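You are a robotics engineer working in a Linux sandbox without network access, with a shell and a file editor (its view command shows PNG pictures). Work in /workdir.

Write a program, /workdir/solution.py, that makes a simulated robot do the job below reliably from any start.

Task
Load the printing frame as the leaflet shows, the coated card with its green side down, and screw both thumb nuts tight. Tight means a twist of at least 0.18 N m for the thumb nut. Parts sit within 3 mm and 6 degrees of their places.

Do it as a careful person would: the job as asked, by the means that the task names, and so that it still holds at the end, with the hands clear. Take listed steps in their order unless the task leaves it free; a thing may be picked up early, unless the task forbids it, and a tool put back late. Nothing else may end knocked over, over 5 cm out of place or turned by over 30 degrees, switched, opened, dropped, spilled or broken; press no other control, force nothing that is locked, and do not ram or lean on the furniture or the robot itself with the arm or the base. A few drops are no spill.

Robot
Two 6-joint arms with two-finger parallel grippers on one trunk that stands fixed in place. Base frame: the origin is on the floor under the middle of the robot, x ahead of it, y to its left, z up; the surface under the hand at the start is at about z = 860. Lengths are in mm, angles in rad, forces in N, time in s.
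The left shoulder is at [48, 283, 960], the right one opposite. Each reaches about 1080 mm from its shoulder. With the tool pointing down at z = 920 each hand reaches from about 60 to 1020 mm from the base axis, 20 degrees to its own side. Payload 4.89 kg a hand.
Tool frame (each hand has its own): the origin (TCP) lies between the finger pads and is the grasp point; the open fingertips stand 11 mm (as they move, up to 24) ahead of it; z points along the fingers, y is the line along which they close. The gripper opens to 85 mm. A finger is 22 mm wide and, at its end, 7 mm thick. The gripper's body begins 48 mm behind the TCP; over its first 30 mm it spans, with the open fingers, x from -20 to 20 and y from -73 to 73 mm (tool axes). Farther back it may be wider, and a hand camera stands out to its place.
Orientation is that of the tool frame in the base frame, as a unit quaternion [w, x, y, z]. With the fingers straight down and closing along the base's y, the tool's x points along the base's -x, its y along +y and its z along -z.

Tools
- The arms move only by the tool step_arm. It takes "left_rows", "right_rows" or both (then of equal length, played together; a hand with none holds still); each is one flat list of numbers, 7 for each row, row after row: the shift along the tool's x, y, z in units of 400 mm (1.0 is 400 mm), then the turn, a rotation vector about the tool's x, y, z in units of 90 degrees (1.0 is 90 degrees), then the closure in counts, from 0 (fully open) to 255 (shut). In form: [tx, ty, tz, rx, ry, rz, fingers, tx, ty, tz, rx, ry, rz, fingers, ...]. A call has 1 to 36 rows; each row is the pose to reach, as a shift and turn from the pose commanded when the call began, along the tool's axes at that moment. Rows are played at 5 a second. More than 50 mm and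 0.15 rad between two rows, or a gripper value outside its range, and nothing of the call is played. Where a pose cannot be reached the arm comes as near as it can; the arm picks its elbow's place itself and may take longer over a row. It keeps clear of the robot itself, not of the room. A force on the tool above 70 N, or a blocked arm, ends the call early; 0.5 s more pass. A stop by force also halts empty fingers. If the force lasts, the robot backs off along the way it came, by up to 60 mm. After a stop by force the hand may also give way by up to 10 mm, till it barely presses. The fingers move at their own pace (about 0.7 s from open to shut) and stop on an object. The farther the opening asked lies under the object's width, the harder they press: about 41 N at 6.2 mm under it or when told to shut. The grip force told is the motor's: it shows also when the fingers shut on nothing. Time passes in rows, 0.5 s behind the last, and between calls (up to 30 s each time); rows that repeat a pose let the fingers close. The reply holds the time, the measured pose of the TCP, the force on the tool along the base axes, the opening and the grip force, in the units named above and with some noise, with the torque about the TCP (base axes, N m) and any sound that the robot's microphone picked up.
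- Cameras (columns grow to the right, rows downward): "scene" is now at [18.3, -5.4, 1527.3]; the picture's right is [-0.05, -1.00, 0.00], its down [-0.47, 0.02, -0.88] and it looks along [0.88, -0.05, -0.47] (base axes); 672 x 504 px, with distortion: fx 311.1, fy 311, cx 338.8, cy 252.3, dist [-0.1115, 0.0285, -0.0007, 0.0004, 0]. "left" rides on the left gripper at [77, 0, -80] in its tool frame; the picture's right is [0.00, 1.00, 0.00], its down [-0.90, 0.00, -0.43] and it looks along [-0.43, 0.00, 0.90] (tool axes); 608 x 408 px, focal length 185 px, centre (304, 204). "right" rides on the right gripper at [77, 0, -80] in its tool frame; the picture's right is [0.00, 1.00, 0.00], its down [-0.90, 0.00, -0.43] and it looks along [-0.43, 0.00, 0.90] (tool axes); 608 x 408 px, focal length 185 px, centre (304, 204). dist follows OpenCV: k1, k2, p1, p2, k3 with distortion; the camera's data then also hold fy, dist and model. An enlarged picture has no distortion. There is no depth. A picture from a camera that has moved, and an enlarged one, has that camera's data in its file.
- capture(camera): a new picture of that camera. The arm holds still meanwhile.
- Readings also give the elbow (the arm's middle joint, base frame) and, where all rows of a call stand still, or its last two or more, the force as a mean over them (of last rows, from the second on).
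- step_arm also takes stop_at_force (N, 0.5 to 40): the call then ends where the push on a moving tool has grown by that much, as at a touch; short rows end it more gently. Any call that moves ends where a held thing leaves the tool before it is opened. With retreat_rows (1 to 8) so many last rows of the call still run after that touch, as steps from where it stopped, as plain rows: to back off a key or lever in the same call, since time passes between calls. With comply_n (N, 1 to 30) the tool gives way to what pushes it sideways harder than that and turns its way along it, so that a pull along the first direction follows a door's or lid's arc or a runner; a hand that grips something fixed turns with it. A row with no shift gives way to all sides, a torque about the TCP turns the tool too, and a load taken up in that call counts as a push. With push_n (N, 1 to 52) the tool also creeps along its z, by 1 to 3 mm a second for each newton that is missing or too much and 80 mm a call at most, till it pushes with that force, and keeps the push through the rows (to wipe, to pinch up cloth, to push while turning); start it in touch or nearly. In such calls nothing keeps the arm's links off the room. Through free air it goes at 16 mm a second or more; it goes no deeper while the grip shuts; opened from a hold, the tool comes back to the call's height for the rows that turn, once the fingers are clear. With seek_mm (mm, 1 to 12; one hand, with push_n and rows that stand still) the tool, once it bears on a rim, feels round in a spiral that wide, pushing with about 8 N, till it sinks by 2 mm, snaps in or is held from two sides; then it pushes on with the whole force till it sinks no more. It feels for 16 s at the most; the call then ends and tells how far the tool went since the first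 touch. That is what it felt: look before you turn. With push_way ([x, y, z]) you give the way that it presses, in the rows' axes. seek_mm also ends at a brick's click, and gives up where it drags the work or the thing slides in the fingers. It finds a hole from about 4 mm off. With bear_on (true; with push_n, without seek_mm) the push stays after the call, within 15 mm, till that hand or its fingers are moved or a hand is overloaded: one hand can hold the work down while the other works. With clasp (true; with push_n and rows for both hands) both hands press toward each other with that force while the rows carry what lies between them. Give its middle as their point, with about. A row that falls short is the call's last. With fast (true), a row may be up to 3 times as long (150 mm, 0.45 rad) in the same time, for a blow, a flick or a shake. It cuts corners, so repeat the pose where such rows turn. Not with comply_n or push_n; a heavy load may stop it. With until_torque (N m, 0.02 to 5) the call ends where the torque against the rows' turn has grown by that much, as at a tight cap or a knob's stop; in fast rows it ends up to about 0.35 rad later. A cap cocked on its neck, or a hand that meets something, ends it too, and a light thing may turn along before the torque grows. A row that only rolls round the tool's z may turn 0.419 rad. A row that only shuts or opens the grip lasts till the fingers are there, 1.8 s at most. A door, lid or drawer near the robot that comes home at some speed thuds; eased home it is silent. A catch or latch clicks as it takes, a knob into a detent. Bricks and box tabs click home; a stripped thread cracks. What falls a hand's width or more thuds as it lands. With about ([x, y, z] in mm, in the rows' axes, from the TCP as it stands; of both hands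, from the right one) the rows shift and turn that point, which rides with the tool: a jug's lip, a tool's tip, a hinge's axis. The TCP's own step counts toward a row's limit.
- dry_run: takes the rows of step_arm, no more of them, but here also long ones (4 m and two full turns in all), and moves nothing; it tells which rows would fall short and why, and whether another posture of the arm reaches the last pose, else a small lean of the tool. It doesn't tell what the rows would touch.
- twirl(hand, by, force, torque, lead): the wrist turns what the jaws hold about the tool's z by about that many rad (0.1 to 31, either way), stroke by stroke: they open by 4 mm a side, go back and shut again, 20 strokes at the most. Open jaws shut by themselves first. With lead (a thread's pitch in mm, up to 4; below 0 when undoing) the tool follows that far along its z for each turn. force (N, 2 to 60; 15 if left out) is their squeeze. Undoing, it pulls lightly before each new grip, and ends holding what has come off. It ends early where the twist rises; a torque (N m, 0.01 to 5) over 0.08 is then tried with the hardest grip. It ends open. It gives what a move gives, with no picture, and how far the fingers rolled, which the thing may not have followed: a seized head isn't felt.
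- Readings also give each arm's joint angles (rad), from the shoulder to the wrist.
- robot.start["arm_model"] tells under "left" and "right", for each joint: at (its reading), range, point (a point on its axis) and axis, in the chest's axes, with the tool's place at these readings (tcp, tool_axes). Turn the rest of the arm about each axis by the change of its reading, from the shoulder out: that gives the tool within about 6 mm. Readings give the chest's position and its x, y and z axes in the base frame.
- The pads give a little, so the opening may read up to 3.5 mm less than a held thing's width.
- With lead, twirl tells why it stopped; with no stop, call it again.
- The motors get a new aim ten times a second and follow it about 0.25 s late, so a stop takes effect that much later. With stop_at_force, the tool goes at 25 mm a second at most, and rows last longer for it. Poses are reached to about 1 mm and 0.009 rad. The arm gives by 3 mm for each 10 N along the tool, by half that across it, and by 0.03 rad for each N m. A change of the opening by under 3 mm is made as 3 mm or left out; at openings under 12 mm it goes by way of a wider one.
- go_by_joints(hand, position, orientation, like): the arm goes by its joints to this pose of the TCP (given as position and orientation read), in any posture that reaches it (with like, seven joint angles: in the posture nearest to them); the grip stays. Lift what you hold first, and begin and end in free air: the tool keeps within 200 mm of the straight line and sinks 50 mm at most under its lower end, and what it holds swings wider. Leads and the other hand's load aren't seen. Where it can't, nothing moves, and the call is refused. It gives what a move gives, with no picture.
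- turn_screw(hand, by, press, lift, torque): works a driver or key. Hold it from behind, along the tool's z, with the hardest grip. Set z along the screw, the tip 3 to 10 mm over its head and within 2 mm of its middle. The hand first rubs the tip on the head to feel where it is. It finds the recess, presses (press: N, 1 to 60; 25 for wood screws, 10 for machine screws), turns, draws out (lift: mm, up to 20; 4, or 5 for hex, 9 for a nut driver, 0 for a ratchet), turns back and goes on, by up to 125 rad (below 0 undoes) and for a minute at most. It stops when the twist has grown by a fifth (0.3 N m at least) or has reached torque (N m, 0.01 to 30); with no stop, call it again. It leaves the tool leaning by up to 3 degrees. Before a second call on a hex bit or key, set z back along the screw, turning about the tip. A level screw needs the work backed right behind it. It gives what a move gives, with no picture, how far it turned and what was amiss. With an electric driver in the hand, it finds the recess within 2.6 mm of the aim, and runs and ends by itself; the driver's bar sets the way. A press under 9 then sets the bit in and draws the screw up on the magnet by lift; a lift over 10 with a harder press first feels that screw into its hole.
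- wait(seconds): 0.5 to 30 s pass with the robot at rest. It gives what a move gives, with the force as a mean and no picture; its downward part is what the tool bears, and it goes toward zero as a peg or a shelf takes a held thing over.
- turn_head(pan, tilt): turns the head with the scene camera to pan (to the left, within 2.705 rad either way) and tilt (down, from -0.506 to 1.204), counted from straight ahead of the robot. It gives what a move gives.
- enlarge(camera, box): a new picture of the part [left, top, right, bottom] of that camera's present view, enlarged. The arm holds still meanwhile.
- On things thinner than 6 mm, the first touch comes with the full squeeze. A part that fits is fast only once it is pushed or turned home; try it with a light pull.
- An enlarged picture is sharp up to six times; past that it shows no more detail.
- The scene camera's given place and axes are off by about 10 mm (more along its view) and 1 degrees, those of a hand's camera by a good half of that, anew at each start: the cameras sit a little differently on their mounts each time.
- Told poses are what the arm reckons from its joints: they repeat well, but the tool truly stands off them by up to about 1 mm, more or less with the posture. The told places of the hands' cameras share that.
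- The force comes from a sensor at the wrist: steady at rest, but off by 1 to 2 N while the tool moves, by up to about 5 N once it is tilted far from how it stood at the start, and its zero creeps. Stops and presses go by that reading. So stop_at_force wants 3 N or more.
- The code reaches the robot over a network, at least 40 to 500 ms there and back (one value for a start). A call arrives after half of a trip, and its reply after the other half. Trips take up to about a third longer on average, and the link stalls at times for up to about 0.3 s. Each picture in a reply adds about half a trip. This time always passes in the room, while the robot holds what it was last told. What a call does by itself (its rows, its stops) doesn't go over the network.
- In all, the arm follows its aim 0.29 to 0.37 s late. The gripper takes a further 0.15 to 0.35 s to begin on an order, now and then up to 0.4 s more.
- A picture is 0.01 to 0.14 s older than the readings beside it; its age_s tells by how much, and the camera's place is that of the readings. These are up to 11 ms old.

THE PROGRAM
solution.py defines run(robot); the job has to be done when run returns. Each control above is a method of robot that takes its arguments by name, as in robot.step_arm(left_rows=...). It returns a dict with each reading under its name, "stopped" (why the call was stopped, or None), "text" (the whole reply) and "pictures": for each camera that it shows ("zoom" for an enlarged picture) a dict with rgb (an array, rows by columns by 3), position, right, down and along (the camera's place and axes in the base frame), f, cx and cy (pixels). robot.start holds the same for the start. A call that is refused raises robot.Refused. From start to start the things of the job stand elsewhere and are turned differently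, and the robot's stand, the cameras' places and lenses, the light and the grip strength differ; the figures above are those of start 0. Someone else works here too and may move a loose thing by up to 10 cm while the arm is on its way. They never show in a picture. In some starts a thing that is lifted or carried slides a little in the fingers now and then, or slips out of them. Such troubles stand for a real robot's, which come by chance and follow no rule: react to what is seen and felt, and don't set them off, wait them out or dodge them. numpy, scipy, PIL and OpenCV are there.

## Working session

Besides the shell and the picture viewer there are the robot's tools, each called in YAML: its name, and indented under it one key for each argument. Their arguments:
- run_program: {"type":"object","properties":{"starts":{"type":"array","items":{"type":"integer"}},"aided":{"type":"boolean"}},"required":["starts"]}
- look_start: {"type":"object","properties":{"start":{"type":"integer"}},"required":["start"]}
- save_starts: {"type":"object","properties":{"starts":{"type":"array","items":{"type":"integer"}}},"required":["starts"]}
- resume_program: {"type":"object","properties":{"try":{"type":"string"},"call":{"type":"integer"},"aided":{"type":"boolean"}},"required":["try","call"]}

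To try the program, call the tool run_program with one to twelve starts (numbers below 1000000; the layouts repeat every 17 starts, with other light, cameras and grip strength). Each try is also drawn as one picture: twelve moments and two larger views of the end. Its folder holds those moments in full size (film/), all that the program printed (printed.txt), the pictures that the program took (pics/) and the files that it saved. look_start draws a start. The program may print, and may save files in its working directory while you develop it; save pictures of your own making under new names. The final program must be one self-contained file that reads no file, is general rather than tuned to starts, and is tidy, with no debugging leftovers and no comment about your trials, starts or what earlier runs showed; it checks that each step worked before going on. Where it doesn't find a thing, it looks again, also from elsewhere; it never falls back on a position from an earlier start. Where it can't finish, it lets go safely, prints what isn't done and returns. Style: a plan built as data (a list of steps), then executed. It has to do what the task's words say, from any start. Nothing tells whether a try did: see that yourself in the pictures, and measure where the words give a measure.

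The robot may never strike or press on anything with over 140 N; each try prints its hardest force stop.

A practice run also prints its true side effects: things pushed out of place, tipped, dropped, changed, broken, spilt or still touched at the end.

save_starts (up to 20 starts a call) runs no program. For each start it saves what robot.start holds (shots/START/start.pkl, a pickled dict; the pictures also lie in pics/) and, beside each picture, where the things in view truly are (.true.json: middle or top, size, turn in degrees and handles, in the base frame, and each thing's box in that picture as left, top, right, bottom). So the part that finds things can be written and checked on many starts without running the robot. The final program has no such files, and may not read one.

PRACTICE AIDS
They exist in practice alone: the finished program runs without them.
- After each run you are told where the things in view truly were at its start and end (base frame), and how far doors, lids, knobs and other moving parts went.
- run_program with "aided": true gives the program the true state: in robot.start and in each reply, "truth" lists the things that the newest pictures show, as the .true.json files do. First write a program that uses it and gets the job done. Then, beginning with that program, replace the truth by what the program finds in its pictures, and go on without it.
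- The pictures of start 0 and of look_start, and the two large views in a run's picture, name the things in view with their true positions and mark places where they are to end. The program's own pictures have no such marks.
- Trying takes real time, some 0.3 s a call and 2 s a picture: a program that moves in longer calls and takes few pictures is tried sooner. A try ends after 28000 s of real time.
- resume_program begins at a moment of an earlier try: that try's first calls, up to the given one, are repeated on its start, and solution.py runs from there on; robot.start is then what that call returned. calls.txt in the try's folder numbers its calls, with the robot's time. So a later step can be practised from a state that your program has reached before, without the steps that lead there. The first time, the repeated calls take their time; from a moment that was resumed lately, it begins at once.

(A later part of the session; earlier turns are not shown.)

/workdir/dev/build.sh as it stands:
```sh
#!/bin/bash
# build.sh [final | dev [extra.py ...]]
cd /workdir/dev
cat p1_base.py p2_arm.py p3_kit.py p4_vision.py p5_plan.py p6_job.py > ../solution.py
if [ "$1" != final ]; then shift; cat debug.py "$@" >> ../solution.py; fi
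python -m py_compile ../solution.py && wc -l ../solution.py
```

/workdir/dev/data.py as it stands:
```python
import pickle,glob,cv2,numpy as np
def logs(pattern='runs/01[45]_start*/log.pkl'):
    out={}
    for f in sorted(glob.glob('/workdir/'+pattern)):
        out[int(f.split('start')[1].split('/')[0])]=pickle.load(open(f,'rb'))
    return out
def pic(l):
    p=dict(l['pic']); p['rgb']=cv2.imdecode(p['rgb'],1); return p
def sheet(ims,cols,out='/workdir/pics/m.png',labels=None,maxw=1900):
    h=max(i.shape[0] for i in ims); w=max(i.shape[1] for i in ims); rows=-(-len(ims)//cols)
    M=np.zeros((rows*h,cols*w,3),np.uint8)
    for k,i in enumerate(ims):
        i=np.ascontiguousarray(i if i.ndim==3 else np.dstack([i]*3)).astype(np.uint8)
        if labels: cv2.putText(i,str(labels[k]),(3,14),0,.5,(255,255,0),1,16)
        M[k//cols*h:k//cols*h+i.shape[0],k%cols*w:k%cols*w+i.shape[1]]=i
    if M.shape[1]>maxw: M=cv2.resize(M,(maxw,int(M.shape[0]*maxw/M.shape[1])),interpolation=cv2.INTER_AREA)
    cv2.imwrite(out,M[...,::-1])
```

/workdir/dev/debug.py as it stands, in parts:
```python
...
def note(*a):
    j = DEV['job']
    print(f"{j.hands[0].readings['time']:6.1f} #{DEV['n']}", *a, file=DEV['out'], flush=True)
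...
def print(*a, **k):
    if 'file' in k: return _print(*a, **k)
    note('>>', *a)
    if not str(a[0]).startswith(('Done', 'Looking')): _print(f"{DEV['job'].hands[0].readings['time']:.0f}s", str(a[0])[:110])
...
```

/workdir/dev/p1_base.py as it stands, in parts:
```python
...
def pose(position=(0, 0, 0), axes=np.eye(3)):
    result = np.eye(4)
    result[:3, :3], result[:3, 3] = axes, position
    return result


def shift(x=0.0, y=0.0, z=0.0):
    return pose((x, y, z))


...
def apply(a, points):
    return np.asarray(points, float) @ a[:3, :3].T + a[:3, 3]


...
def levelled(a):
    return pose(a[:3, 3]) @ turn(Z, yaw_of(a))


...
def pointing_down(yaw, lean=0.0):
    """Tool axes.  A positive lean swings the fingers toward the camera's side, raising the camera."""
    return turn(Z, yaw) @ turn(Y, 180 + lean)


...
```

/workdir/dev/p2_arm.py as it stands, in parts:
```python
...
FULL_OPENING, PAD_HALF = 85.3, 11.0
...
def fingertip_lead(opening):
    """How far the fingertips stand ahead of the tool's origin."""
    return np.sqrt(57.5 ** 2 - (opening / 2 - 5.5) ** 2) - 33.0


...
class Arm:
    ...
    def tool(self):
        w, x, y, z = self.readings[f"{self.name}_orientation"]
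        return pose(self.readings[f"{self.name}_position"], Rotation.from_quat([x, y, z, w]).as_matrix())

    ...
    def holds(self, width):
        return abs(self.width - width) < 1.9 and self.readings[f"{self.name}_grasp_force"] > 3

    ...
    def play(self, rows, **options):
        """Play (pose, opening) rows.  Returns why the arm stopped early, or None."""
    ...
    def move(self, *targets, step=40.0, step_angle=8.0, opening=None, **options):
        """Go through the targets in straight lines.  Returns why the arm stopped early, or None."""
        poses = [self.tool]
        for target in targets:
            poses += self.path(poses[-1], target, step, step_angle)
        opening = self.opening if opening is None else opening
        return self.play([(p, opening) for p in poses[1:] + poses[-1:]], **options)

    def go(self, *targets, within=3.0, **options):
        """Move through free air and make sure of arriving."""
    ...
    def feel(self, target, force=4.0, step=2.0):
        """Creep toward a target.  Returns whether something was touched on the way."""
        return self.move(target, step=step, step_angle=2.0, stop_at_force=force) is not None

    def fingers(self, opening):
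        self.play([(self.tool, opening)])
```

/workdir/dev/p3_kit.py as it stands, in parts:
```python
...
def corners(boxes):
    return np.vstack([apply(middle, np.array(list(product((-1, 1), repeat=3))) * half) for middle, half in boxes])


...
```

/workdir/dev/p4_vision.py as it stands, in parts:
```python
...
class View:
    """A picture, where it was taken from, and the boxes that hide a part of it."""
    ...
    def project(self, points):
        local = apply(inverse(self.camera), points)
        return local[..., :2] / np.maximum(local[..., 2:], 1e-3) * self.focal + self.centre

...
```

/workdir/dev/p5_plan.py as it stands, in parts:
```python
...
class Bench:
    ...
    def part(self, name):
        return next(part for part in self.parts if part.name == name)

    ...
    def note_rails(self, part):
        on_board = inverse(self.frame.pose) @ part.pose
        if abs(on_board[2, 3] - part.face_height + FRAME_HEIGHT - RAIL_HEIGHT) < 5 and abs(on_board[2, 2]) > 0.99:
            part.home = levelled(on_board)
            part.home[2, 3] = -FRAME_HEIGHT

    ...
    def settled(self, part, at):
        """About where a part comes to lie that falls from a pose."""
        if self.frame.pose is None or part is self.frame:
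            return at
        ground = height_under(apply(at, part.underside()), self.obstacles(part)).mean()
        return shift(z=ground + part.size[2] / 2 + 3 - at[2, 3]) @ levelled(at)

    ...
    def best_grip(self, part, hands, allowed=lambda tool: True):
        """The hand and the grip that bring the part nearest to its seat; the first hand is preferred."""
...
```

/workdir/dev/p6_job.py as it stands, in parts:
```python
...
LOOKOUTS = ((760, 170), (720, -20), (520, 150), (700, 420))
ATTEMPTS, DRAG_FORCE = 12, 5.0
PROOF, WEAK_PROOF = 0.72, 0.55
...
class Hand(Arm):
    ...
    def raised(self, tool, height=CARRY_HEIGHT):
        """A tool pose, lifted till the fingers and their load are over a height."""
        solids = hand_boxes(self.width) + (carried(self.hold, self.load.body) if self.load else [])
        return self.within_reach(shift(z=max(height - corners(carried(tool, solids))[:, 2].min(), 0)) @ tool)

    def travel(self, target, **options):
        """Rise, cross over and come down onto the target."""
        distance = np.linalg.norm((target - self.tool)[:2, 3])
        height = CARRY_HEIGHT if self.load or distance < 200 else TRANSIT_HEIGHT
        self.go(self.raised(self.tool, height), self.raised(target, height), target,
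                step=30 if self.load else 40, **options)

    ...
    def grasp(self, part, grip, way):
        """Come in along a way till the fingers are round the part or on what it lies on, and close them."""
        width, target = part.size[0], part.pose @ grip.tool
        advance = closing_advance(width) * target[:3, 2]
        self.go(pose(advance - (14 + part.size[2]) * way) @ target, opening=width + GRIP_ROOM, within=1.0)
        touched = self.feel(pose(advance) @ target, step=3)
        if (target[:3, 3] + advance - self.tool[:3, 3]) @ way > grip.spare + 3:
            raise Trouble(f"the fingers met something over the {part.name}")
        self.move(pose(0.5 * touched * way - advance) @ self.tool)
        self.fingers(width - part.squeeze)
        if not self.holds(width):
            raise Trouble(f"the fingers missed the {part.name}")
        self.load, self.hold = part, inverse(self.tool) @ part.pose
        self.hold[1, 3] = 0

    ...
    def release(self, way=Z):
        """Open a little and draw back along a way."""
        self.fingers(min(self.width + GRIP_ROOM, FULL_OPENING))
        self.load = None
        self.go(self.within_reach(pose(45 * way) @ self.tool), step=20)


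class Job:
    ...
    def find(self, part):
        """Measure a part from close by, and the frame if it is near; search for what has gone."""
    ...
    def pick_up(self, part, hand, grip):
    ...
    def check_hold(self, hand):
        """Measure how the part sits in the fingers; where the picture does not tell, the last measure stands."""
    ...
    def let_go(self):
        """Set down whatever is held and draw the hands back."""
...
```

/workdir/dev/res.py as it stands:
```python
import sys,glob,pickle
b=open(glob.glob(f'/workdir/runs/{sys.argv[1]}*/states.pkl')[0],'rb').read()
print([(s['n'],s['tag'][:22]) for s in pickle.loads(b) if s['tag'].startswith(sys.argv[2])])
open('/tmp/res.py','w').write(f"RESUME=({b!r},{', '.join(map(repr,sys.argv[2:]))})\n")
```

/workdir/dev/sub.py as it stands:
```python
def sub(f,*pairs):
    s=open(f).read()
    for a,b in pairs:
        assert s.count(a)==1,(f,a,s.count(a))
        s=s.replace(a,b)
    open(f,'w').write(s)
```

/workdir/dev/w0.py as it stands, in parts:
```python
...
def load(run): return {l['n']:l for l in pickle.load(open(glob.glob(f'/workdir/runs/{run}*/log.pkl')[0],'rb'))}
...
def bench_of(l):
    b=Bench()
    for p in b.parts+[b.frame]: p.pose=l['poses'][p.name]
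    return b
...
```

```bash
cd /workdir/runs; for s in 4 6 5; do echo "=== $s"; sed -n '/== drop/,$p' 020_start$s/dev.txt | cut -c1-190 | head -70; done
```

```text
=== 4
 100.2 #56 == drop at (-120, 30, -5, 0)
 113.5 #62   l sees negative [705.   60.4 868. ] yaw 0.4 tilt 0.3 | err [-0.   0.4 -1. ] yaw 0 tilt 0 [1.0, 1.0]
 113.5 #62 grip left off [ 0.   0.  -3.5] toolz [  0.1   0.  -10. ] cam [-0.1 10.   0. ] (0.9s)
 122.0 #65   l sees negative [705.   60.5 868.3] yaw 0.3 tilt 0.2 | err [ 0.   0.5 -0.7] yaw 0 tilt 0 [0.95, 0.95]
 125.9 #67   feel True left [-0.1  0.4  3.1] F [-0.2  1.1  0.6]
 129.4 #69   grasp FAILED the fingers missed the negative
 129.4 #69 >> Setback the fingers missed the negative
 139.9 #74   l sees negative [703.9  60.4 868. ] yaw 0.3 tilt 0.4 | err [-0.1  1.4 -1. ] yaw 0 tilt 0 [1.0, 1.0]
 139.9 #74 grip left off [ 0.   0.  -3.5] toolz [  0.1   0.  -10. ] cam [-0.1 10.   0. ] (0.9s)
 148.2 #77   l sees negative [704.   60.2 868.2] yaw 0.3 tilt 0.3 | err [ 0.   1.2 -0.8] yaw 0 tilt 0 [0.91, 0.91]
 151.8 #79   feel True left [-0.1  0.2  3.3] F [-0.4  0.6  1.5]
 155.2 #81   grasp FAILED the fingers missed the negative
 155.2 #81 >> Setback the fingers missed the negative
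 166.6 #87   l sees negative [704.6  60.2 868. ] yaw 0.3 tilt 0.5 | err [-0.4  1.2 -1. ] yaw 0 tilt 0 [1.0, 0.87]
 166.6 #87 grip left off [ 0.   0.  -3.5] toolz [  0.1   0.  -10. ] cam [-0. 10.  0.] (0.8s)
 174.8 #90   l sees negative [704.7  60.1 868. ] yaw 0.2 tilt 0.2 | err [-0.3  1.1 -1. ] yaw 0 tilt 0 [0.94, 0.94]
 178.6 #92   feel True left [-0.4  0.3  3.3] F [-0.1  0.5  0.4]
 181.3 #94   grasp FAILED the fingers missed the negative
 181.3 #94 >> Setback the fingers missed the negative
 192.9 #100   l sees negative [704.7  60.3 867.8] yaw 0.3 tilt 0.3 | err [-0.3  1.3 -1.2] yaw 0 tilt 0 [0.98, 0.98]
 192.9 #100 grip left off [ 0.   0.  -3.5] toolz [  0.   0. -10.] cam [-0. 10.  0.] (0.9s)
 201.3 #103   l sees negative [705.1  60.1 868.3] yaw 0.2 tilt 0.3 | err [ 0.1  1.1 -0.7] yaw 0 tilt 0 [0.96, 0.95]
 205.8 #105   feel True left [0.3 0.2 2.9] F [0.4 0.9 0.4]
 209.1 #107   grasp FAILED the fingers missed the negative
 209.1 #107 >> Setback the fingers missed the negative
 219.5 #112   l sees negative [704.7  59.7 867.9] yaw 0.2 tilt 0.3 | err [-0.3  0.7 -1.1] yaw 0 tilt 0 [1.0, 1.0]
 219.5 #112 grip left off [ 0.   0.  -3.5] toolz [  0.   0. -10.] cam [-0. 10.  0.] (0.8s)
 227.8 #115   l sees negative [704.9  59.8 868.3] yaw 0.2 tilt 0.2 | err [-0.1  0.8 -0.7] yaw 0 tilt 0 [0.97, 0.97]
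 232.1 #117   feel True left [-0.5 -0.3  2.8] F [-0.1  1.   0.5]
 234.7 #119   grasp FAILED the fingers missed the negative
 234.7 #119 >> Setback the fingers missed the negative
 239.2 #122 >> Done: test.
=== 6
  99.7 #53 == drop at (-173, 100, 0, 0)
 113.8 #59   l sees coated card [653.8 133.4 868.2] yaw 0.2 tilt 166.9 | err [0.8 0.4 0.2] yaw 0 tilt 13 [0.82, 0.83, 0.99]
 113.8 #59   best_grip FAILED there is no room to grip the coated card
 113.8 #59 drag coated card [-41.6 -17.2   0. ] (0.4s)
 127.2 #61   feel True left [ 0.1 -0.3  7. ] F [ 0.5 -0.5  0.6]
 136.6 #65   measure FAILED the coated card is not where it was
 136.6 #65 >> Looking again: the coated card is not where it was.
 136.6 #65 search coated card
 138.9 #68   l sees coated card [650.1 132.  867. ] yaw 0.4 tilt 167.9 | err [ 1.1  0.  -0. ] yaw 0 tilt 12 [0.76, 0.96]
 144.8 #70   l sees coated card [649.7 132.  867.9] yaw 0.4 tilt 168.5 | err [ 0.7 -0.   0.9] yaw 0 tilt 12 [0.99, 0.99]
 144.8 #70 grip left off [-0.  0.  3.] toolz [ 2.   0.  -9.8] cam [  0.1 -10.    0. ] (4.0s)
 153.5 #72   l sees coated card [650.  131.9 867.5] yaw 0.5 tilt 168.8 | err [ 1.  -0.1  0.5] yaw 0 tilt 12 [1.0, 1.0]
 157.9 #74   feel True left [-0.1 -0.1  2.9] F [-0.1 -0.6  0.1]
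 160.5 #76   grasp FAILED the fingers missed the coated card
 160.5 #76 >> Setback the fingers missed the coated card
 167.0 #81   l sees coated card [651.4 131.9 867.6] yaw 0.3 tilt 167.7 | err [ 0.4 -0.1  0.6] yaw 0 tilt 12 [0.84, 0.99]
 167.0 #81   best_grip FAILED there is no room to grip the coated card
 167.0 #81 drag coated card [-40.   0.   0.] (0.4s)
 180.8 #83   feel True left [0.1 0.3 7.5] F [ 0.4 -0.2  0.7]
 189.7 #87   measure FAILED the coated card is not where it was
 189.7 #87 >> Looking again: the coated card is not where it was.
 189.7 #87 search coated card
 192.0 #90   l sees coated card [649.8 131.9 867. ] yaw 0.6 tilt 168.1 | err [ 0.8 -0.1  0. ] yaw 1 tilt 12 [0.82, 0.98]
 198.0 #92   l sees coated card [649.5 131.8 867.8] yaw 0.6 tilt 168.7 | err [ 0.5 -0.2  0.8] yaw 1 tilt 12 [1.0, 1.0]
 198.0 #92 grip left off [-0.  0.  3.] toolz [ 2.   0.  -9.8] cam [  0.1 -10.    0. ] (3.9s)
 206.4 #94   l sees coated card [649.6 131.7 867.3] yaw 0.6 tilt 169.2 | err [ 0.6 -0.3  0.3] yaw 1 tilt 12 [0.99, 0.99]
 210.3 #96   feel True left [0.  0.3 2.8] F [0.  0.  0.2]
 213.6 #98   grasp FAILED the fingers missed the coated card
 213.6 #98 >> Setback the fingers missed the coated card
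 219.1 #102   l sees coated card [649.6 131.6 867.3] yaw 0.5 tilt 168.4 | err [ 0.6 -0.4  0.3] yaw 0 tilt 12 [0.88, 1.0]
 219.1 #102   best_grip FAILED there is no room to grip the coated card
 219.1 #102 drag coated card [-40.   0.   0.] (0.3s)
 232.2 #104   feel True left [0.4 0.3 8.2] F [ 0.1 -0.7  0.8]
 236.6 #106 >> Done: test.
=== 5
 107.3 #49 == drop at (-20, 130, 0, 0)
 117.2 #54   l sees glass pane [806.2 158.  870.1] yaw -0.7 tilt 0.2 | err [ 0.2 -0.   1.1] yaw -1 tilt 0 [1.0, 1.0]
 117.2 #54 grip left off [ 0.  0. -3.] toolz [  0.  -0. -10.] cam [ 0.1 10.  -0. ] (1.0s)
 126.8 #57   l sees glass pane [806.  157.6 870.3] yaw -0.9 tilt 0.3 | err [-0.  -0.4  1.3] yaw -1 tilt 0 [1.0, 1.0]
 131.7 #59   feel True left [ 0.2 -0.5  1.2] F [0.  0.  0.7]
 135.1 #61   grasped 55.9 17.9 short by [ 0.5 -0.7  1.3]
 137.0 #63   l sees glass pane [806.5 157.3 921.9] yaw -1.0 tilt 0.6 | err [ 0.5 -0.7  0.9] yaw -1 tilt 0 [1.0, 1.0]
 137.0 #63 == drop at (-180, 60, 0, 10)
 153.0 #69   l sees glass pane [646.1  88.  867.2] yaw 7.6 tilt 8.9 | err [1.1 0.  0.2] yaw 8 tilt 10 [1.0, 1.0]
 153.0 #69   best_grip FAILED there is no room to grip the glass pane
 153.0 #69 drag glass pane [-45.   0.   0.] (0.4s)
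 171.2 #73   feel True left [-0.1 -0.2  7.7] F [-0.5 -0.6  2.2]
 181.4 #77   l sees glass pane [616.5  87.8 861.9] yaw 4.8 tilt 0.6 | err [ 0.5 -0.2  0.9] yaw 5 tilt 0 [0.99]
 181.4 #77 grip left off [ 0.  0. -3.] toolz [  0.1  -0.  -10. ] cam [-0.8 10.  -0. ] (0.8s)
 190.5 #80   l sees glass pane [616.2  87.6 862.3] yaw 4.8 tilt 0.5 | err [ 0.2 -0.4  1.3] yaw 5 tilt 0 [1.0, 1.0]
 196.0 #82   feel True left [ 0.4 -0.3  3.3] F [-0.5 -0.4  0.4]
 199.8 #84   grasp FAILED the fingers missed the glass pane
 199.8 #84 >> Setback the fingers missed the glass pane
 211.2 #89   l sees glass pane [617.5  88.  861.8] yaw 4.9 tilt 0.6 | err [0.5 0.  0.8] yaw 5 tilt 0 [0.99, 0.99]
 211.2 #89 grip left off [ 0.  0. -3.] toolz [  0.1  -0.  -10. ] cam [-0.9 10.  -0. ] (2.4s)
 222.0 #92   l sees glass pane [617.5  87.6 862.7] yaw 4.8 tilt 0.5 | err [ 0.5 -0.4  1.7] yaw 5 tilt 0 [1.0, 1.0]
 226.8 #94   feel True left [0.3 0.  2.6] F [-0.6 -0.6  0.8]
 230.0 #96   grasp FAILED the fingers missed the glass pane
 230.0 #96 >> Setback the fingers missed the glass pane
 240.9 #101   l sees glass pane [618.   88.  861.8] yaw 4.9 tilt 0.6 | err [0.  0.  0.8] yaw 5 tilt 0 [0.98, 0.98]
 240.9 #101 grip left off [ 0.  0. -3.] toolz [  0.1  -0.  -10. ] cam [-0.9 10.  -0. ] (1.8s)
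 251.1 #104   l sees glass pane [617.9  87.4 862.1] yaw 4.8 tilt 0.4 | err [-0.1 -0.6  1.1] yaw 5 tilt 0 [1.0, 1.0]
 256.3 #106   feel True left [ 0.  -0.3  3.6] F [-0.7 -0.1  0.8]
 259.5 #108   grasp FAILED the fingers missed the glass pane
 259.5 #108 >> Setback the fingers missed the glass pane
 270.6 #113   l sees glass pane [618.1  87.8 861.8] yaw 5.0 tilt 0.5 | err [ 0.1 -0.2  0.8] yaw 5 tilt 0 [0.97, 0.97]
 270.6 #113 grip left off [ 0.  0. -3.] toolz [  0.1  -0.  -10. ] cam [-0.9 10.  -0. ] (1.7s)
 280.5 #116   l sees glass pane [618.1  87.7 862.5] yaw 4.8 tilt 0.5 | err [ 0.1 -0.3  1.5] yaw 5 tilt 0 [1.0, 1.0]
 285.2 #118   feel True left [0.  0.  3.5] F [-0.1 -0.3  1.3]
 288.5 #120   grasp FAILED the fingers missed the glass pane
 288.5 #120 >> Setback the fingers missed the glass pane
 292.1 #122 >> Done: test.
```

```bash
cd /workdir/dev; python - <<'E'
from sub import sub
sub('p6_job.py',
("""        self.move(pose(0.5 * touched * way - advance) @ self.tool)
        self.fingers(width - part.squeeze)
""","""        if touched:
            self.play([(self.tool, self.opening)] * 4 + [(self.tool, width - part.squeeze)] * 5, push_n=TIP_FORCE)
        else:
            self.move(pose(-advance) @ self.tool)
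            self.fingers(width - part.squeeze)
"""),
("ATTEMPTS, DRAG_FORCE = 12, 5.0","ATTEMPTS, TIP_FORCE, DRAG_FORCE = 12, 3.0, 5.0"))
E
cat > x_pinch.py <<'E'

LIMIT = 420
def pinch(job, name, at):
    global TIP_FORCE
    b = job.bench; part = b.part(name); part.pose = at
    for TIP_FORCE in (3.0, 5.0, 2.0, 8.0):
        note('== tip force', TIP_FORCE)
        try:
            job.find(part)
            hand, grip = b.best_grip(part, job.hands)
            job.pick_up(part, hand, grip)
            note('force', hand.force)
            was = hand.tool
            hand.go(hand.raised(hand.tool), step=20); job.check_hold(hand)
            note('hold', hand.hold[:3, 3], fingertip_lead(56))
            hand.go(shift(z=5) @ was); hand.feel(shift(z=-2) @ was); part.pose = b.settled(part, part.pose); hand.release()
        except Trouble as e:
            print('Setback', e); job.let_go()
PLAN = [('test', lambda job: pinch(job, 'negative', shift(705, 60, 869)))]
E
python res.py 020_start4 test; ./build.sh dev /tmp/res.py x_pinch.py; sed -n 55,64p ../runs/020_start4/calls.txt | cut -c1-150
```

```text
[]
1575 ../solution.py
55 100.2 s step_arm
56 100.3 s enlarge
57 103.0 s step_arm
58 104.4 s step_arm
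59 106.0 s step_arm
60 111.6 s step_arm
61 113.5 s step_arm
62 113.6 s enlarge
63 120.0 s step_arm
64 122.0 s step_arm
```

resume_program:
  try: "020_start4"
  call: 62
  aided: true

```text
start 4: the program crashed; ended at 114 s after 0 calls; force stops 0; side effects: none; picture: runs/021_start4/film.png
truly, at the start (base frame, mm): glass pane middle [835.0, 275.0, 879.0], turned -90.0 degrees; fern negative middle [730.0, 160.0, 879.0], turned -90.0 degrees; coated card middle [730.0, 275.0, 879.0], turned -90.0 degrees; felt pad middle [730.0, -235.0, 879.0], turned -90.0 degrees; pressure back middle [730.0, -115.0, 881.0], turned -90.0 degrees; pressure bar middle [840.0, -140.0, 880.0], turned -90.0 degrees; thumb nut middle [898.0, -193.0, 875.0], turned 3.0 degrees; thumb nut middle [695.0, -30.0, 875.0], turned 2.0 degrees; printing frame parts board middle [780.0, 20.0, 869.0], turned -90.0 degrees; yellow t-shirt middle [742.0, 470.0, 892.0], its own corners (two of the hem, then the upper outer ends) [[686.0, 432.0, 861.0], [726.0, 453.0, 861.0], [822.0, 422.0, 865.0], [703.0, 561.0, 861.0]], the middle of its top edge [818.0, 517.0, 869.0], 23% lying open; printing frame middle [825.0, 30.0, 887.0], turned -90.0 degrees
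truly, at the end (base frame, mm): glass pane middle [835.0, 275.0, 879.0], turned -90.0 degrees; fern negative middle [705.0, 60.0, 869.0], turned -90.0 degrees; coated card middle [730.0, 275.0, 879.0], turned -90.0 degrees; felt pad middle [730.0, -235.0, 879.0], turned -90.0 degrees; pressure back middle [730.0, -115.0, 881.0], turned -90.0 degrees; pressure bar middle [840.0, -140.0, 880.0], turned -90.0 degrees; thumb nut middle [898.0, -193.0, 875.0], turned 3.0 degrees; thumb nut middle [695.0, -30.0, 875.0], turned 2.0 degrees; printing frame parts board middle [780.0, 20.0, 869.0], turned -90.0 degrees; printing frame middle [825.0, 30.0, 888.0], turned -90.0 degrees; painting bench top left drawer middle [777.0, 180.0, 730.0], slid to 0.0 (shut 0.0, open 601.0); printing frame leaflet middle [1061.0, 31.0, 993.0], turned -85.0 degrees; painting bench bottom left drawer middle [777.0, 180.0, 612.0], slid to 0.0 (shut 0.0, open 601.0); blue fern tea towel middle [561.0, -664.0, 880.0], its own corners [[445.0, -751.0, 863.0], [589.0, -709.0, 861.0], [690.0, -633.0, 874.0], [495.0, -630.0, 861.0]], 30% lying open; airbrush colour cup middle [880.0, 410.0, 876.0], turned 90.0 degrees; ultrasonic run key middle [971.0, 358.0, 890.0], slid to -0.0 (shut 0.0, open 4.0)
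truly, parts that move: ultrasonic run key slides from 0 (shut) to 4 (open) mm: -0 at the start, -0 to -0 on the way, -0 at the end; painting bench top left drawer slides from 0 (shut) to 601 (open) mm: 0 at the start, 0 to 0 on the way, 0 at the end; painting bench top right drawer slides from 0 (shut) to 601 (open) mm: 0 at the start, 0 to 0 on the way, 0 at the end; painting bench bottom right drawer slides from 0 (shut) to 601 (open) mm: 0 at the start, 0 to 0 on the way, 0 at the end; painting bench bottom left drawer slides from 0 (shut) to 601 (open) mm: 0 at the start, 0 to 0 on the way, 0 at the end
Traceback (most recent call last):
  File "solution.py", line 1542, in run
    st = [s for s in pickle.loads(RESUME[0]) if s['tag'].startswith(RESUME[1])][0]
         ~~~~~~~~~~~~~~~~~~~~~~~~~~~~~~~~~~~~~~~~~~~~~~~~~~~~~~~~~~~~~~~~~~~~~~^^^
IndexError: list index out of range
```

```bash
cd /workdir/dev; cat > res.py <<'E'
"""res.py RUN CALL ['step to start at']"""
import sys
from w0 import *
L=load(sys.argv[1]); n=int(sys.argv[2]); keys=[k for k in sorted(L) if k<=n]
first=next(L[k] for k in sorted(L) if all(p is not None for p in L[k]['poses'].values()))
b=bench_of(first)
for p in b.parts:
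    if type(p) is Part: b.note_rails(p)
last=L[keys[-1]]
hands=[]
for k in keys[::-1]:
    if L[k]['cam'] not in [h[0] for h in hands]: hands.append((L[k]['cam'],L[k]['corr'],L[k]['tone']))
st=dict(parts={p.name:(last['poses'][p.name],p.home) for p in b.parts+[b.frame]},hands=hands)
open('/tmp/res.py','w').write(f"RESUME=({pickle.dumps(st)!r},{(sys.argv[3:] or [''])[0]!r})\n")
print(keys[-1],[h[0] for h in hands],[p.name for p in b.parts if p.home is not None])
E
python - <<'E'
from sub import sub
sub('debug.py',("st = [s for s in pickle.loads(RESUME[0]) if s['tag'].startswith(RESUME[1])][0]","st = pickle.loads(RESUME[0])"))
E
python res.py 020_start4 62; ./build.sh dev /tmp/res.py x_pinch.py
```

```text
62 ['left', 'right'] ['glass pane', 'negative', 'coated card', 'felt pad', 'pressure bar']
1575 ../solution.py
```

resume_program:
  try: "020_start4"
  call: 62
  aided: true

```text
start 4: the program ran to its end; ended at 210 s after 45 calls; force stops 0; side effects: none; picture: runs/022_start4/film.png
truly, at the start (base frame, mm): glass pane middle [835.0, 275.0, 879.0], turned -90.0 degrees; fern negative middle [730.0, 160.0, 879.0], turned -90.0 degrees; coated card middle [730.0, 275.0, 879.0], turned -90.0 degrees; felt pad middle [730.0, -235.0, 879.0], turned -90.0 degrees; pressure back middle [730.0, -115.0, 881.0], turned -90.0 degrees; pressure bar middle [840.0, -140.0, 880.0], turned -90.0 degrees; thumb nut middle [898.0, -193.0, 875.0], turned 3.0 degrees; thumb nut middle [695.0, -30.0, 875.0], turned 2.0 degrees; printing frame parts board middle [780.0, 20.0, 869.0], turned -90.0 degrees; yellow t-shirt middle [742.0, 470.0, 892.0], its own corners (two of the hem, then the upper outer ends) [[686.0, 432.0, 861.0], [726.0, 453.0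, 861.0], [822.0, 422.0, 865.0], [703.0, 561.0, 861.0]], the middle of its top edge [818.0, 517.0, 869.0], 23% lying open; printing frame middle [825.0, 30.0, 887.0], turned -90.0 degrees
truly, at the end (base frame, mm): glass pane middle [835.0, 275.0, 879.0], turned -90.0 degrees; fern negative middle [700.0, 60.0, 869.0], turned -90.0 degrees; coated card middle [730.0, 275.0, 879.0], turned -90.0 degrees; felt pad middle [730.0, -235.0, 879.0], turned -90.0 degrees; pressure back middle [730.0, -115.0, 881.0], turned -90.0 degrees; pressure bar middle [840.0, -140.0, 880.0], turned -90.0 degrees; thumb nut middle [898.0, -193.0, 875.0], turned 3.0 degrees; thumb nut middle [695.0, -30.0, 875.0], turned 2.0 degrees; printing frame parts board middle [780.0, 20.0, 869.0], turned -90.0 degrees; printing frame middle [825.0, 30.0, 888.0], turned -90.0 degrees; painting bench top left drawer middle [777.0, 180.0, 730.0], slid to 0.0 (shut 0.0, open 601.0); printing frame leaflet middle [1061.0, 31.0, 993.0], turned -85.0 degrees; painting bench bottom left drawer middle [777.0, 180.0, 612.0], slid to 0.0 (shut 0.0, open 601.0); blue fern tea towel middle [561.0, -664.0, 880.0], its own corners [[445.0, -751.0, 863.0], [589.0, -709.0, 861.0], [690.0, -633.0, 874.0], [495.0, -630.0, 861.0]], 30% lying open; airbrush colour cup middle [880.0, 410.0, 876.0], turned 90.0 degrees; painting bench top right drawer middle [777.0, -280.0, 730.0], slid to 0.0 (shut 0.0, open 601.0)
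truly, parts that move: painting bench top left drawer slides from 0 (shut) to 601 (open) mm: 0 at the start, 0 to 0 on the way, 0 at the end; painting bench bottom left drawer slides from 0 (shut) to 601 (open) mm: 0 at the start, 0 to 0 on the way, 0 at the end; painting bench top right drawer slides from 0 (shut) to 601 (open) mm: 0 at the start, 0 to 0 on the way, 0 at the end
132s Setback
158s Setback
182s Setback
207s Setback
end 210.1 calls 43 cpu 5
```

```bash
cd /workdir/runs; cut -c1-170 $(ls -d 0* | tail -1)/dev.txt
```

```text
 113.6 #0 >> Done: restore.
 113.6 #0 == tip force 3.0
 115.7 #2   l sees negative [705.   60.2 867.8] yaw 0.4 tilt 0.3 | err [-0.   0.2 -1.2] yaw 0 tilt 0 [0.97, 0.97]
 115.7 #2 grip left off [ 0.   0.  -3.5] toolz [  0.1   0.  -10. ] cam [-0.1 10.   0. ] (0.9s)
 124.0 #5   l sees negative [705.   60.6 868.2] yaw 0.4 tilt 0.3 | err [ 0.   0.6 -0.8] yaw 0 tilt 0 [0.92, 0.92]
 128.4 #7   feel True left [-0.2 -0.3  3.2] F [-0.4  1.1  0.9]
 132.0 #8   grasp FAILED the fingers missed the negative
 132.0 #8 >> Setback the fingers missed the negative
 135.3 #10 == tip force 5.0
 142.3 #13   l sees negative [705.2  60.3 868. ] yaw 0.3 tilt 0.4 | err [ 0.2  0.3 -1. ] yaw 0 tilt 0 [0.98, 0.98]
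 142.3 #13 grip left off [ 0.   0.  -3.5] toolz [  0.1   0.  -10. ] cam [-0.1 10.   0. ] (0.7s)
 150.4 #16   l sees negative [705.2  60.1 868.2] yaw 0.3 tilt 0.2 | err [ 0.2  0.1 -0.8] yaw 0 tilt 0 [0.91, 0.92]
 154.4 #18   feel True left [ 0.2 -0.1  3.2] F [-0.7  1.3  1.3]
 157.6 #19    stopped: stopped in row 9 (left hand): the held thing left the tool; the commanded pose is now the 
 157.6 #19   grasp FAILED the fingers missed the negative
 157.6 #19 >> Setback the fingers missed the negative
 160.6 #21 == tip force 2.0
 167.6 #24   l sees negative [701.2  61.  867.8] yaw 0.3 tilt 0.2 | err [-0.8  1.  -1.2] yaw 0 tilt 0 [1.0, 1.0]
 167.6 #24 grip left off [ 0.   0.  -3.5] toolz [  0.   0. -10.] cam [-0. 10.  0.] (0.7s)
 175.8 #27   l sees negative [701.6  60.6 868.2] yaw 0.2 tilt 0.2 | err [-0.4  0.6 -0.8] yaw 0 tilt 0 [0.93, 0.92]
 179.4 #29   feel True left [0.1 0.1 3. ] F [-0.4  0.8  0.9]
 181.8 #30    stopped: stopped in row 6 (left hand): the held thing left the tool; the commanded pose is now the 
 181.8 #30   grasp FAILED the fingers missed the negative
 181.8 #30 >> Setback the fingers missed the negative
 184.6 #32 == tip force 8.0
 191.6 #35   l sees negative [701.6  60.9 867.8] yaw 0.3 tilt 0.3 | err [-0.4  0.9 -1.2] yaw 0 tilt 0 [1.0, 1.0]
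 191.6 #35 grip left off [ 0.   0.  -3.5] toolz [  0.   0. -10.] cam [-0.1 10.   0. ] (0.9s)
 199.9 #38   l sees negative [701.6  60.7 868.3] yaw 0.3 tilt 0.3 | err [-0.4  0.7 -0.7] yaw 0 tilt 0 [0.9, 0.9]
 203.8 #40   feel True left [ 0.1 -0.8  2.7] F [-0.2  1.1  1.1]
 207.1 #41    stopped: stopped in row 9 (left hand): the held thing left the tool; the commanded pose is now the 
 207.1 #41   grasp FAILED the fingers missed the negative
 207.1 #41 >> Setback the fingers missed the negative
 210.1 #43 >> Done: test.
```

```bash
cd /workdir/dev; cat > x_pinch.py <<'E'

LIMIT = 420
def st(hand, tag):
    note(tag, hand.tool[:3, 3], 'tip', round(hand.tool[2, 3] - fingertip_lead(hand.width), 1), 'w', hand.width, hand.readings[hand.name + '_grasp_force'], 'F', hand.force, hand.readings['stopped'])
def pinch(job, name, at):
    b = job.bench; part = b.part(name); part.pose = at
    for depth, closes in ((0, (60, 57, 54)), (1.5, (60, 54.5)), (-1, (55,)), (1.5, (52.5,))):
        note('== depth', depth)
        try:
            job.find(part)
            hand, grip = b.best_grip(part, job.hands)
            target = part.pose @ grip.tool
            hand.travel(shift(z=14) @ target, opening=66, within=1.0)
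            hand.feel(shift(z=-3) @ target, step=3); st(hand, 'felt')
            base = hand.tool
            hand.play([(shift(z=-depth) @ base, 66)] * 3); st(hand, 'down')
            cmd = shift(z=-depth) @ base
            for c in closes:
                hand.robot.step_arm(**{hand.name + '_rows': [0.0] * 6 + [255 * (1 - c / FULL_OPENING)]})
                hand.readings.update(hand.robot.wait(seconds=0.5)); hand.opening = c
                st(hand, f'close {c}')
            hand.move(shift(z=12) @ hand.tool, step=3); st(hand, 'lifted')
            if hand.holds(56):
                hand.feel(shift(z=-14) @ hand.tool)
            hand.release()
        except Trouble as e:
            print('Setback', e); job.let_go()
PLAN = [('test', lambda job: pinch(job, 'negative', shift(705, 60, 869)))]
E
./build.sh dev /tmp/res.py x_pinch.py
```

```text
1584 ../solution.py
```

resume_program:
  try: "020_start4"
  call: 62
  aided: true

```text
start 4: the program ran to its end; ended at 225 s after 55 calls; force stops 0; side effects: none; picture: runs/023_start4/film.png
truly, at the start (base frame, mm): glass pane middle [835.0, 275.0, 879.0], turned -90.0 degrees; fern negative middle [730.0, 160.0, 879.0], turned -90.0 degrees; coated card middle [730.0, 275.0, 879.0], turned -90.0 degrees; felt pad middle [730.0, -235.0, 879.0], turned -90.0 degrees; pressure back middle [730.0, -115.0, 881.0], turned -90.0 degrees; pressure bar middle [840.0, -140.0, 880.0], turned -90.0 degrees; thumb nut middle [898.0, -193.0, 875.0], turned 3.0 degrees; thumb nut middle [695.0, -30.0, 875.0], turned 2.0 degrees; printing frame parts board middle [780.0, 20.0, 869.0], turned -90.0 degrees; yellow t-shirt middle [742.0, 470.0, 892.0], its own corners (two of the hem, then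 the upper outer ends) [[686.0, 432.0, 861.0], [726.0, 453.0, 861.0], [822.0, 422.0, 865.0], [703.0, 561.0, 861.0]], the middle of its top edge [818.0, 517.0, 869.0], 23% lying open; printing frame middle [825.0, 30.0, 887.0], turned -90.0 degrees
truly, at the end (base frame, mm): glass pane middle [835.0, 275.0, 879.0], turned -90.0 degrees; fern negative middle [705.0, 60.0, 869.0], turned -89.0 degrees; coated card middle [730.0, 275.0, 879.0], turned -90.0 degrees; felt pad middle [730.0, -235.0, 879.0], turned -90.0 degrees; pressure back middle [730.0, -115.0, 881.0], turned -90.0 degrees; pressure bar middle [840.0, -140.0, 880.0], turned -90.0 degrees; thumb nut middle [898.0, -193.0, 875.0], turned 3.0 degrees; thumb nut middle [695.0, -30.0, 875.0], turned 2.0 degrees; printing frame parts board middle [780.0, 20.0, 869.0], turned -90.0 degrees; printing frame middle [825.0, 30.0, 888.0], turned -90.0 degrees; painting bench top left drawer middle [777.0, 180.0, 730.0], slid to 0.0 (shut 0.0, open 601.0); printing frame leaflet middle [1061.0, 31.0, 993.0], turned -85.0 degrees; painting bench bottom left drawer middle [777.0, 180.0, 612.0], slid to 0.0 (shut 0.0, open 601.0); blue fern tea towel middle [561.0, -664.0, 880.0], its own corners [[445.0, -751.0, 863.0], [589.0, -709.0, 861.0], [690.0, -633.0, 874.0], [495.0, -630.0, 861.0]], 30% lying open; airbrush colour cup middle [880.0, 410.0, 876.0], turned 90.0 degrees; ultrasonic run key middle [971.0, 358.0, 890.0], slid to -0.0 (shut 0.0, open 4.0)
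truly, parts that move: painting bench top left drawer slides from 0 (shut) to 601 (open) mm: 0 at the start, 0 to 0 on the way, 0 at the end; painting bench bottom left drawer slides from 0 (shut) to 601 (open) mm: 0 at the start, 0 to 0 on the way, 0 at the end; painting bench top right drawer slides from 0 (shut) to 601 (open) mm: 0 at the start, 0 to 0 on the way, 0 at the end; ultrasonic run key slides from 0 (shut) to 4 (open) mm: -0 at the start, -0 to -0 on the way, -0 at the end
end 224.9 calls 53 cpu 4
```

```bash
cd /workdir/runs; cut -c1-170 $(ls -d 0* | tail -1)/dev.txt
```

```text
 113.6 #0 >> Done: restore.
 113.6 #0 == depth 0
 115.7 #2   l sees negative [705.   60.2 867.8] yaw 0.4 tilt 0.3 | err [-0.   0.2 -1.2] yaw 0 tilt 0 [0.96, 0.96]
 115.7 #2 grip left off [ 0.   0.  -3.5] toolz [  0.1   0.  -10. ] cam [-0.1 10.   0. ] (0.8s)
 126.5 #5   feel True left [0.1 0.4 4.3] F [0.1 1.4 0.5]
 126.5 #5 felt [705.   60.6 885.5] tip 868.0 w 66.0 0.4 F [0.1 1.4 0.5] stopped in row 7 (left hand): the force on the tool changed by as much as was asked; the commanded
 127.9 #6 down [705.   60.6 885.6] tip 868.1 w 66.0 0.4 F [-0.1  1.5  0.1] None
 130.5 #8 close 60 [704.8  60.2 886.7] tip 867.9 w 60.8 1.3 F [-1.1  1.3  2.2] None
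 133.3 #10 close 57 [704.9  60.2 887.4] tip 867.9 w 57.7 2.9 F [-2.4  2.3  4.2] None
 135.0 #11    stopped: stopped in row 1 (left hand): the held thing left the tool; the commanded pose is now the 
 136.1 #12 close 54 [705.2  59.7 890.8] tip 870.5 w 54.1 0.0 F [-0.3  1.3  0. ] None
 137.9 #13 lifted [705.   60.  902.2] tip 881.9 w 54.1 0.1 F [ 0.3  1.4 -1. ] None
 140.9 #15 == depth 1.5
 148.3 #18   l sees negative [704.5  60.7 867.8] yaw 0.5 tilt 0.2 | err [-0.5  0.7 -1.2] yaw 0 tilt 0 [1.0, 1.0]
 148.3 #18 grip left off [ 0.   0.  -3.5] toolz [  0.   0. -10.] cam [-0.1 10.   0. ] (0.7s)
 159.0 #21   feel True left [-0.  0.  4.] F [-0.5  1.   0.8]
 159.0 #21 felt [704.4  60.7 885.2] tip 867.7 w 66.0 0.0 F [-0.5  1.   0.8] stopped in row 7 (left hand): the force on the tool changed by as much as was asked; the comma
 160.4 #22 down [704.5  60.6 885.2] tip 867.7 w 66.0 0.4 F [0.3 1.  2.7] None
 163.6 #24 close 60 [704.1  60.6 886.6] tip 867.7 w 60.3 1.0 F [-0.2  1.5  6.5] None
 166.3 #26 close 54.5 [704.5  60.3 889.1] tip 868.7 w 53.6 5.3 F [-1.1  1.6 11.6] None
 167.7 #27    stopped: stopped in row 5 (left hand): the held thing left the tool; the commanded pose is now the 
 167.7 #27 lifted [704.3  60.8 895.4] tip 874.6 w 51.5 0.2 F [ 0.2  1.1 -0.2] stopped in row 5 (left hand): the held thing left the tool; the commanded pose is now the me
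 170.5 #29 == depth -1
 177.9 #32   l sees negative [704.2  60.5 868. ] yaw 0.7 tilt 0.3 | err [ 0.2  0.5 -1. ] yaw 1 tilt 0 [0.98, 0.98]
 177.9 #32 grip left off [ 0.   0.  -3.5] toolz [  0.1   0.  -10. ] cam [-0.1 10.   0. ] (0.8s)
 188.8 #35   feel True left [0.1 0.6 3.8] F [0.3 1.  0.3]
 188.8 #35 felt [704.2  61.  885.2] tip 867.8 w 66.3 0.3 F [0.3 1.  0.3] stopped in row 7 (left hand): the force on the tool changed by as much as was asked; the commande
 190.2 #36 down [704.4  60.9 885.9] tip 868.5 w 66.3 0.1 F [ 0.9  0.8 -0.7] None
 192.6 #38 close 55 [703.9  60.7 887.6] tip 867.6 w 55.6 1.1 F [-0.3  0.9  2.9] None
 194.4 #39 lifted [704.1  60.8 897.6] tip 877.5 w 55.1 0.1 F [-0.1  0.5 -0.9] None
 197.5 #41 == depth 1.5
 205.1 #44   l sees negative [704.6  60.5 868. ] yaw 0.6 tilt 0.4 | err [ 0.6  0.5 -1. ] yaw 1 tilt 0 [1.0, 0.99]
 205.1 #44 grip left off [ 0.   0.  -3.5] toolz [  0.1   0.  -10. ] cam [-0.1 10.   0. ] (0.8s)
 215.8 #47   feel True left [0.3 0.3 3.6] F [-0.4  1.6  1.4]
 215.8 #47 felt [704.8  60.7 885. ] tip 867.6 w 66.3 0.6 F [-0.4  1.6  1.4] stopped in row 7 (left hand): the force on the tool changed by as much as was asked; the comma
 217.2 #48 down [704.8  60.7 885. ] tip 867.6 w 66.3 0.6 F [0.2 1.8 2.9] None
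 220.7 #50 close 52.5 [704.9  60.5 890.2] tip 869.1 w 49.9 3.1 F [-1.2 -0.5 12.4] None
 222.1 #51    stopped: stopped in row 5 (left hand): the held thing left the tool; the commanded pose is now the 
 222.1 #51 lifted [704.5  60.3 895.4] tip 874.8 w 52.8 0.3 F [ 0.6  1.1 -0.5] stopped in row 5 (left hand): the held thing left the tool; the commanded pose is now the me
 224.9 #53 >> Done: test.
```

```bash
cd /workdir/dev; cat > x_pinch.py <<'E'

LIMIT = 520
def st(hand, tag):
    note(tag, hand.tool[:3, 3], 'low', round(corners(hand.boxes)[:, 2].min(), 1), 'w', hand.width, hand.readings[hand.name + '_grasp_force'], 'F', hand.force, (hand.readings['stopped'] or '')[30:70])
def pinch(job, name, at):
    b = job.bench; part = b.part(name); part.pose = at
    for k, (lean, depth, close) in enumerate(((0, -0.8, 53.5), (12, -0.8, 53.5), (25, -0.8, 53.5), (12, 0.3, 53.5), (25, 0.3, 53.5), (6, 0, 53.5))):
        note('== lean', lean, 'depth', depth)
        try:
            job.find(part)
            hand = job.hands[0]
            target = levelled(part.pose) @ shift(z=-2 + 11 * np.sin(np.radians(lean))) @ pointing_down(90, lean) @ shift(z=-fingertip_lead(61))
            hand.travel(shift(z=8) @ target, opening=61, within=0.6)
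            hand.feel(shift(z=-3) @ target, step=1.5); st(hand, 'felt')
            if k == 0:
                u = View(hand.lens, hand.tool @ hand.mount @ hand.correction).project(apply(hand.tool, [0, 30, 17]))
                r = hand.robot.enlarge(camera='left', box=[int(u[0] - 45), int(u[1] - 30), int(u[0] + 45), int(u[1] + 30)])
                cv2.imwrite('tip.png', r['pictures']['zoom']['rgb'][..., ::-1])
            base = hand.tool
            hand.play([(shift(z=-depth) @ base, 61)] * 2 + [(shift(z=-depth) @ base, close)] * 5); st(hand, f'close {close}')
            hand.move(shift(z=12) @ hand.tool, step=3); st(hand, 'lifted')
            if hand.holds(56):
                hand.feel(shift(z=-14) @ hand.tool)
            hand.release()
        except Trouble as e:
            print('Setback', e); job.let_go()
PLAN = [('test', lambda job: pinch(job, 'negative', shift(705, 60, 869)))]
E
./build.sh dev /tmp/res.py x_pinch.py
```

```text
1583 ../solution.py
```

resume_program:
  try: "020_start4"
  call: 62
  aided: true

```text
start 4: the program ran to its end; ended at 217 s after 60 calls; force stops 0; side effects: none; picture: runs/024_start4/film.png
truly, at the start (base frame, mm): glass pane middle [835.0, 275.0, 879.0], turned -90.0 degrees; fern negative middle [730.0, 160.0, 879.0], turned -90.0 degrees; coated card middle [730.0, 275.0, 879.0], turned -90.0 degrees; felt pad middle [730.0, -235.0, 879.0], turned -90.0 degrees; pressure back middle [730.0, -115.0, 881.0], turned -90.0 degrees; pressure bar middle [840.0, -140.0, 880.0], turned -90.0 degrees; thumb nut middle [898.0, -193.0, 875.0], turned 3.0 degrees; thumb nut middle [695.0, -30.0, 875.0], turned 2.0 degrees; printing frame parts board middle [780.0, 20.0, 869.0], turned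 -90.0 degrees; yellow t-shirt middle [742.0, 470.0, 892.0], its own corners (two of the hem, then the upper outer ends) [[686.0, 432.0, 861.0], [726.0, 453.0, 861.0], [822.0, 422.0, 865.0], [703.0, 561.0, 861.0]], the middle of its top edge [818.0, 517.0, 869.0], 23% lying open; printing frame middle [825.0, 30.0, 887.0], turned -90.0 degrees
truly, at the end (base frame, mm): glass pane middle [835.0, 275.0, 879.0], turned -90.0 degrees; fern negative middle [705.0, 59.0, 869.0], turned -90.0 degrees; coated card middle [730.0, 275.0, 879.0], turned -90.0 degrees; felt pad middle [730.0, -235.0, 879.0], turned -90.0 degrees; pressure back middle [730.0, -115.0, 881.0], turned -90.0 degrees; pressure bar middle [840.0, -140.0, 880.0], turned -90.0 degrees; thumb nut middle [898.0, -193.0, 875.0], turned 3.0 degrees; thumb nut middle [695.0, -30.0, 875.0], turned 2.0 degrees; printing frame parts board middle [780.0, 20.0, 869.0], turned -90.0 degrees; printing frame middle [825.0, 30.0, 888.0], turned -90.0 degrees; painting bench top left drawer middle [777.0, 180.0, 730.0], slid to 0.0 (shut 0.0, open 601.0); printing frame leaflet middle [1061.0, 31.0, 993.0], turned -85.0 degrees; painting bench bottom left drawer middle [777.0, 180.0, 612.0], slid to 0.0 (shut 0.0, open 601.0); blue fern tea towel middle [561.0, -664.0, 880.0], its own corners [[445.0, -751.0, 863.0], [589.0, -709.0, 861.0], [690.0, -633.0, 874.0], [495.0, -630.0, 861.0]], 30% lying open; airbrush colour cup middle [880.0, 410.0, 876.0], turned 90.0 degrees; ultrasonic run key middle [971.0, 358.0, 890.0], slid to -0.0 (shut 0.0, open 4.0)
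truly, parts that move: painting bench top left drawer slides from 0 (shut) to 601 (open) mm: 0 at the start, 0 to 0 on the way, 0 at the end; painting bench bottom left drawer slides from 0 (shut) to 601 (open) mm: 0 at the start, 0 to 0 on the way, 0 at the end; painting bench top right drawer slides from 0 (shut) to 601 (open) mm: 0 at the start, 0 to 0 on the way, 0 at the end; ultrasonic run key slides from 0 (shut) to 4 (open) mm: -0 at the start, -0 to -0 on the way, -0 at the end
end 217.4 calls 58 cpu 2
```

```bash
cd /workdir/runs; D=$(ls -d 0* | tail -1); grep -v sees $D/dev.txt | cut -c1-170; cp $D/tip.png /workdir/pics/m.png
```

```text
 113.6 #0 >> Done: restore.
 113.6 #0 == lean 0 depth -0.8
 120.7 #4   feel True left [0.  0.3 4.8] F [0.2 0.9 0.5]
 120.7 #4 felt [705.   60.5 886.4] low 867.6 w 61.1 0.5 F [0.2 0.9 0.5] the force on the tool changed by as much
 123.5 #6 close 53.5 [705.1  60.6 889.8] low 869.2 w 53.3 0.9 F [-0.6  0.6  3.1] 
 125.3 #7 lifted [705.   60.4 899.4] low 878.8 w 53.3 0.0 F [ 0.   0.8 -1. ] 
 128.3 #9 == lean 12 depth -0.8
 135.7 #13   feel True left [ 0.1 -0.2  4.5] F [0.1 1.1 2.4]
 135.7 #13 felt [705.3  64.2 888.2] low 867.5 w 61.1 0.1 F [0.1 1.1 2.4] the force on the tool changed by as much
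 138.5 #14 close 53.5 [705.1  64.3 889.7] low 867.9 w 55.9 17.5 F [0.6 0.6 3.6] 
 140.3 #15 lifted [705.   64.3 901.2] low 879.4 w 55.9 17.7 F [0.7 1.1 0.3] 
 142.8 #16   feel True left [0.1 0.1 2.4] F [0.9 0.4 0.6]
 145.7 #18 == lean 25 depth -0.8
 153.4 #23   feel True left [ 0.2 -0.   4.8] F [1.2 0.5 2.2]
 153.4 #23 felt [704.9  68.2 889.3] low 867.7 w 61.1 0.2 F [1.2 0.5 2.2] the force on the tool changed by as much
 156.2 #24 close 53.5 [704.6  68.5 890.8] low 868.1 w 55.9 16.9 F [0.8 0.8 5. ] 
 158.1 #25 lifted [704.4  68.1 901.5] low 878.8 w 55.9 18.1 F [0.8 0.  0.7] 
 160.5 #26   feel True left [ 0.1 -0.2  3.4] F [0.8 0.6 2. ]
 163.5 #28 == lean 12 depth 0.3
 171.6 #33   feel True left [ 0.2 -0.2  4.9] F [0.4 0.3 1.4]
 171.6 #33 felt [705.   63.6 888.4] low 867.7 w 61.1 0.5 F [0.4 0.3 1.4] the force on the tool changed by as much
 174.5 #34 close 53.5 [705.1  63.8 889.7] low 867.9 w 55.9 17.0 F [0.3 0.3 4.7] 
 176.3 #35 lifted [704.9  63.9 899.7] low 877.9 w 55.9 17.7 F [ 0.6  0.9 -0.3] 
 178.5 #36   feel True left [0.2 0.  4. ] F [0.3 1.2 1.5]
 181.4 #38 == lean 25 depth 0.3
 189.4 #43   feel True left [0.3 0.  4.9] F [0.9 0.7 2.4]
 189.4 #43 felt [705.1  67.7 889.6] low 867.9 w 61.1 0.1 F [0.9 0.7 2.4] the force on the tool changed by as much
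 192.1 #44 close 53.5 [704.8  68.1 890.8] low 868.1 w 55.9 17.9 F [1.8 0.5 3.9] 
 194.0 #45 lifted [705.   67.5 900.6] low 877.9 w 55.9 17.8 F [0.8 1.2 1. ] 
 196.3 #46   feel True left [0.  0.  4.1] F [1.1 1.6 2.2]
 199.4 #48 == lean 6 depth 0
 207.3 #53   feel True left [0.4 0.2 4.8] F [0.9 1.3 0.6]
 207.3 #53 felt [705.3  61.6 887.6] low 867.9 w 61.6 0.8 F [0.9 1.3 0.6] the force on the tool changed by as much
 210.1 #54 close 53.5 [705.5  61.4 889.2] low 868.2 w 55.9 17.6 F [0.9 0.5 3.9] 
 212.0 #55 lifted [705.4  61.6 899.1] low 878.0 w 55.9 17.5 F [ 0.1  0.8 -0.3] 
 214.2 #56   feel True left [-0.2  0.1  4.2] F [0.8 1.2 1.7]
 217.4 #58 >> Done: test.
```

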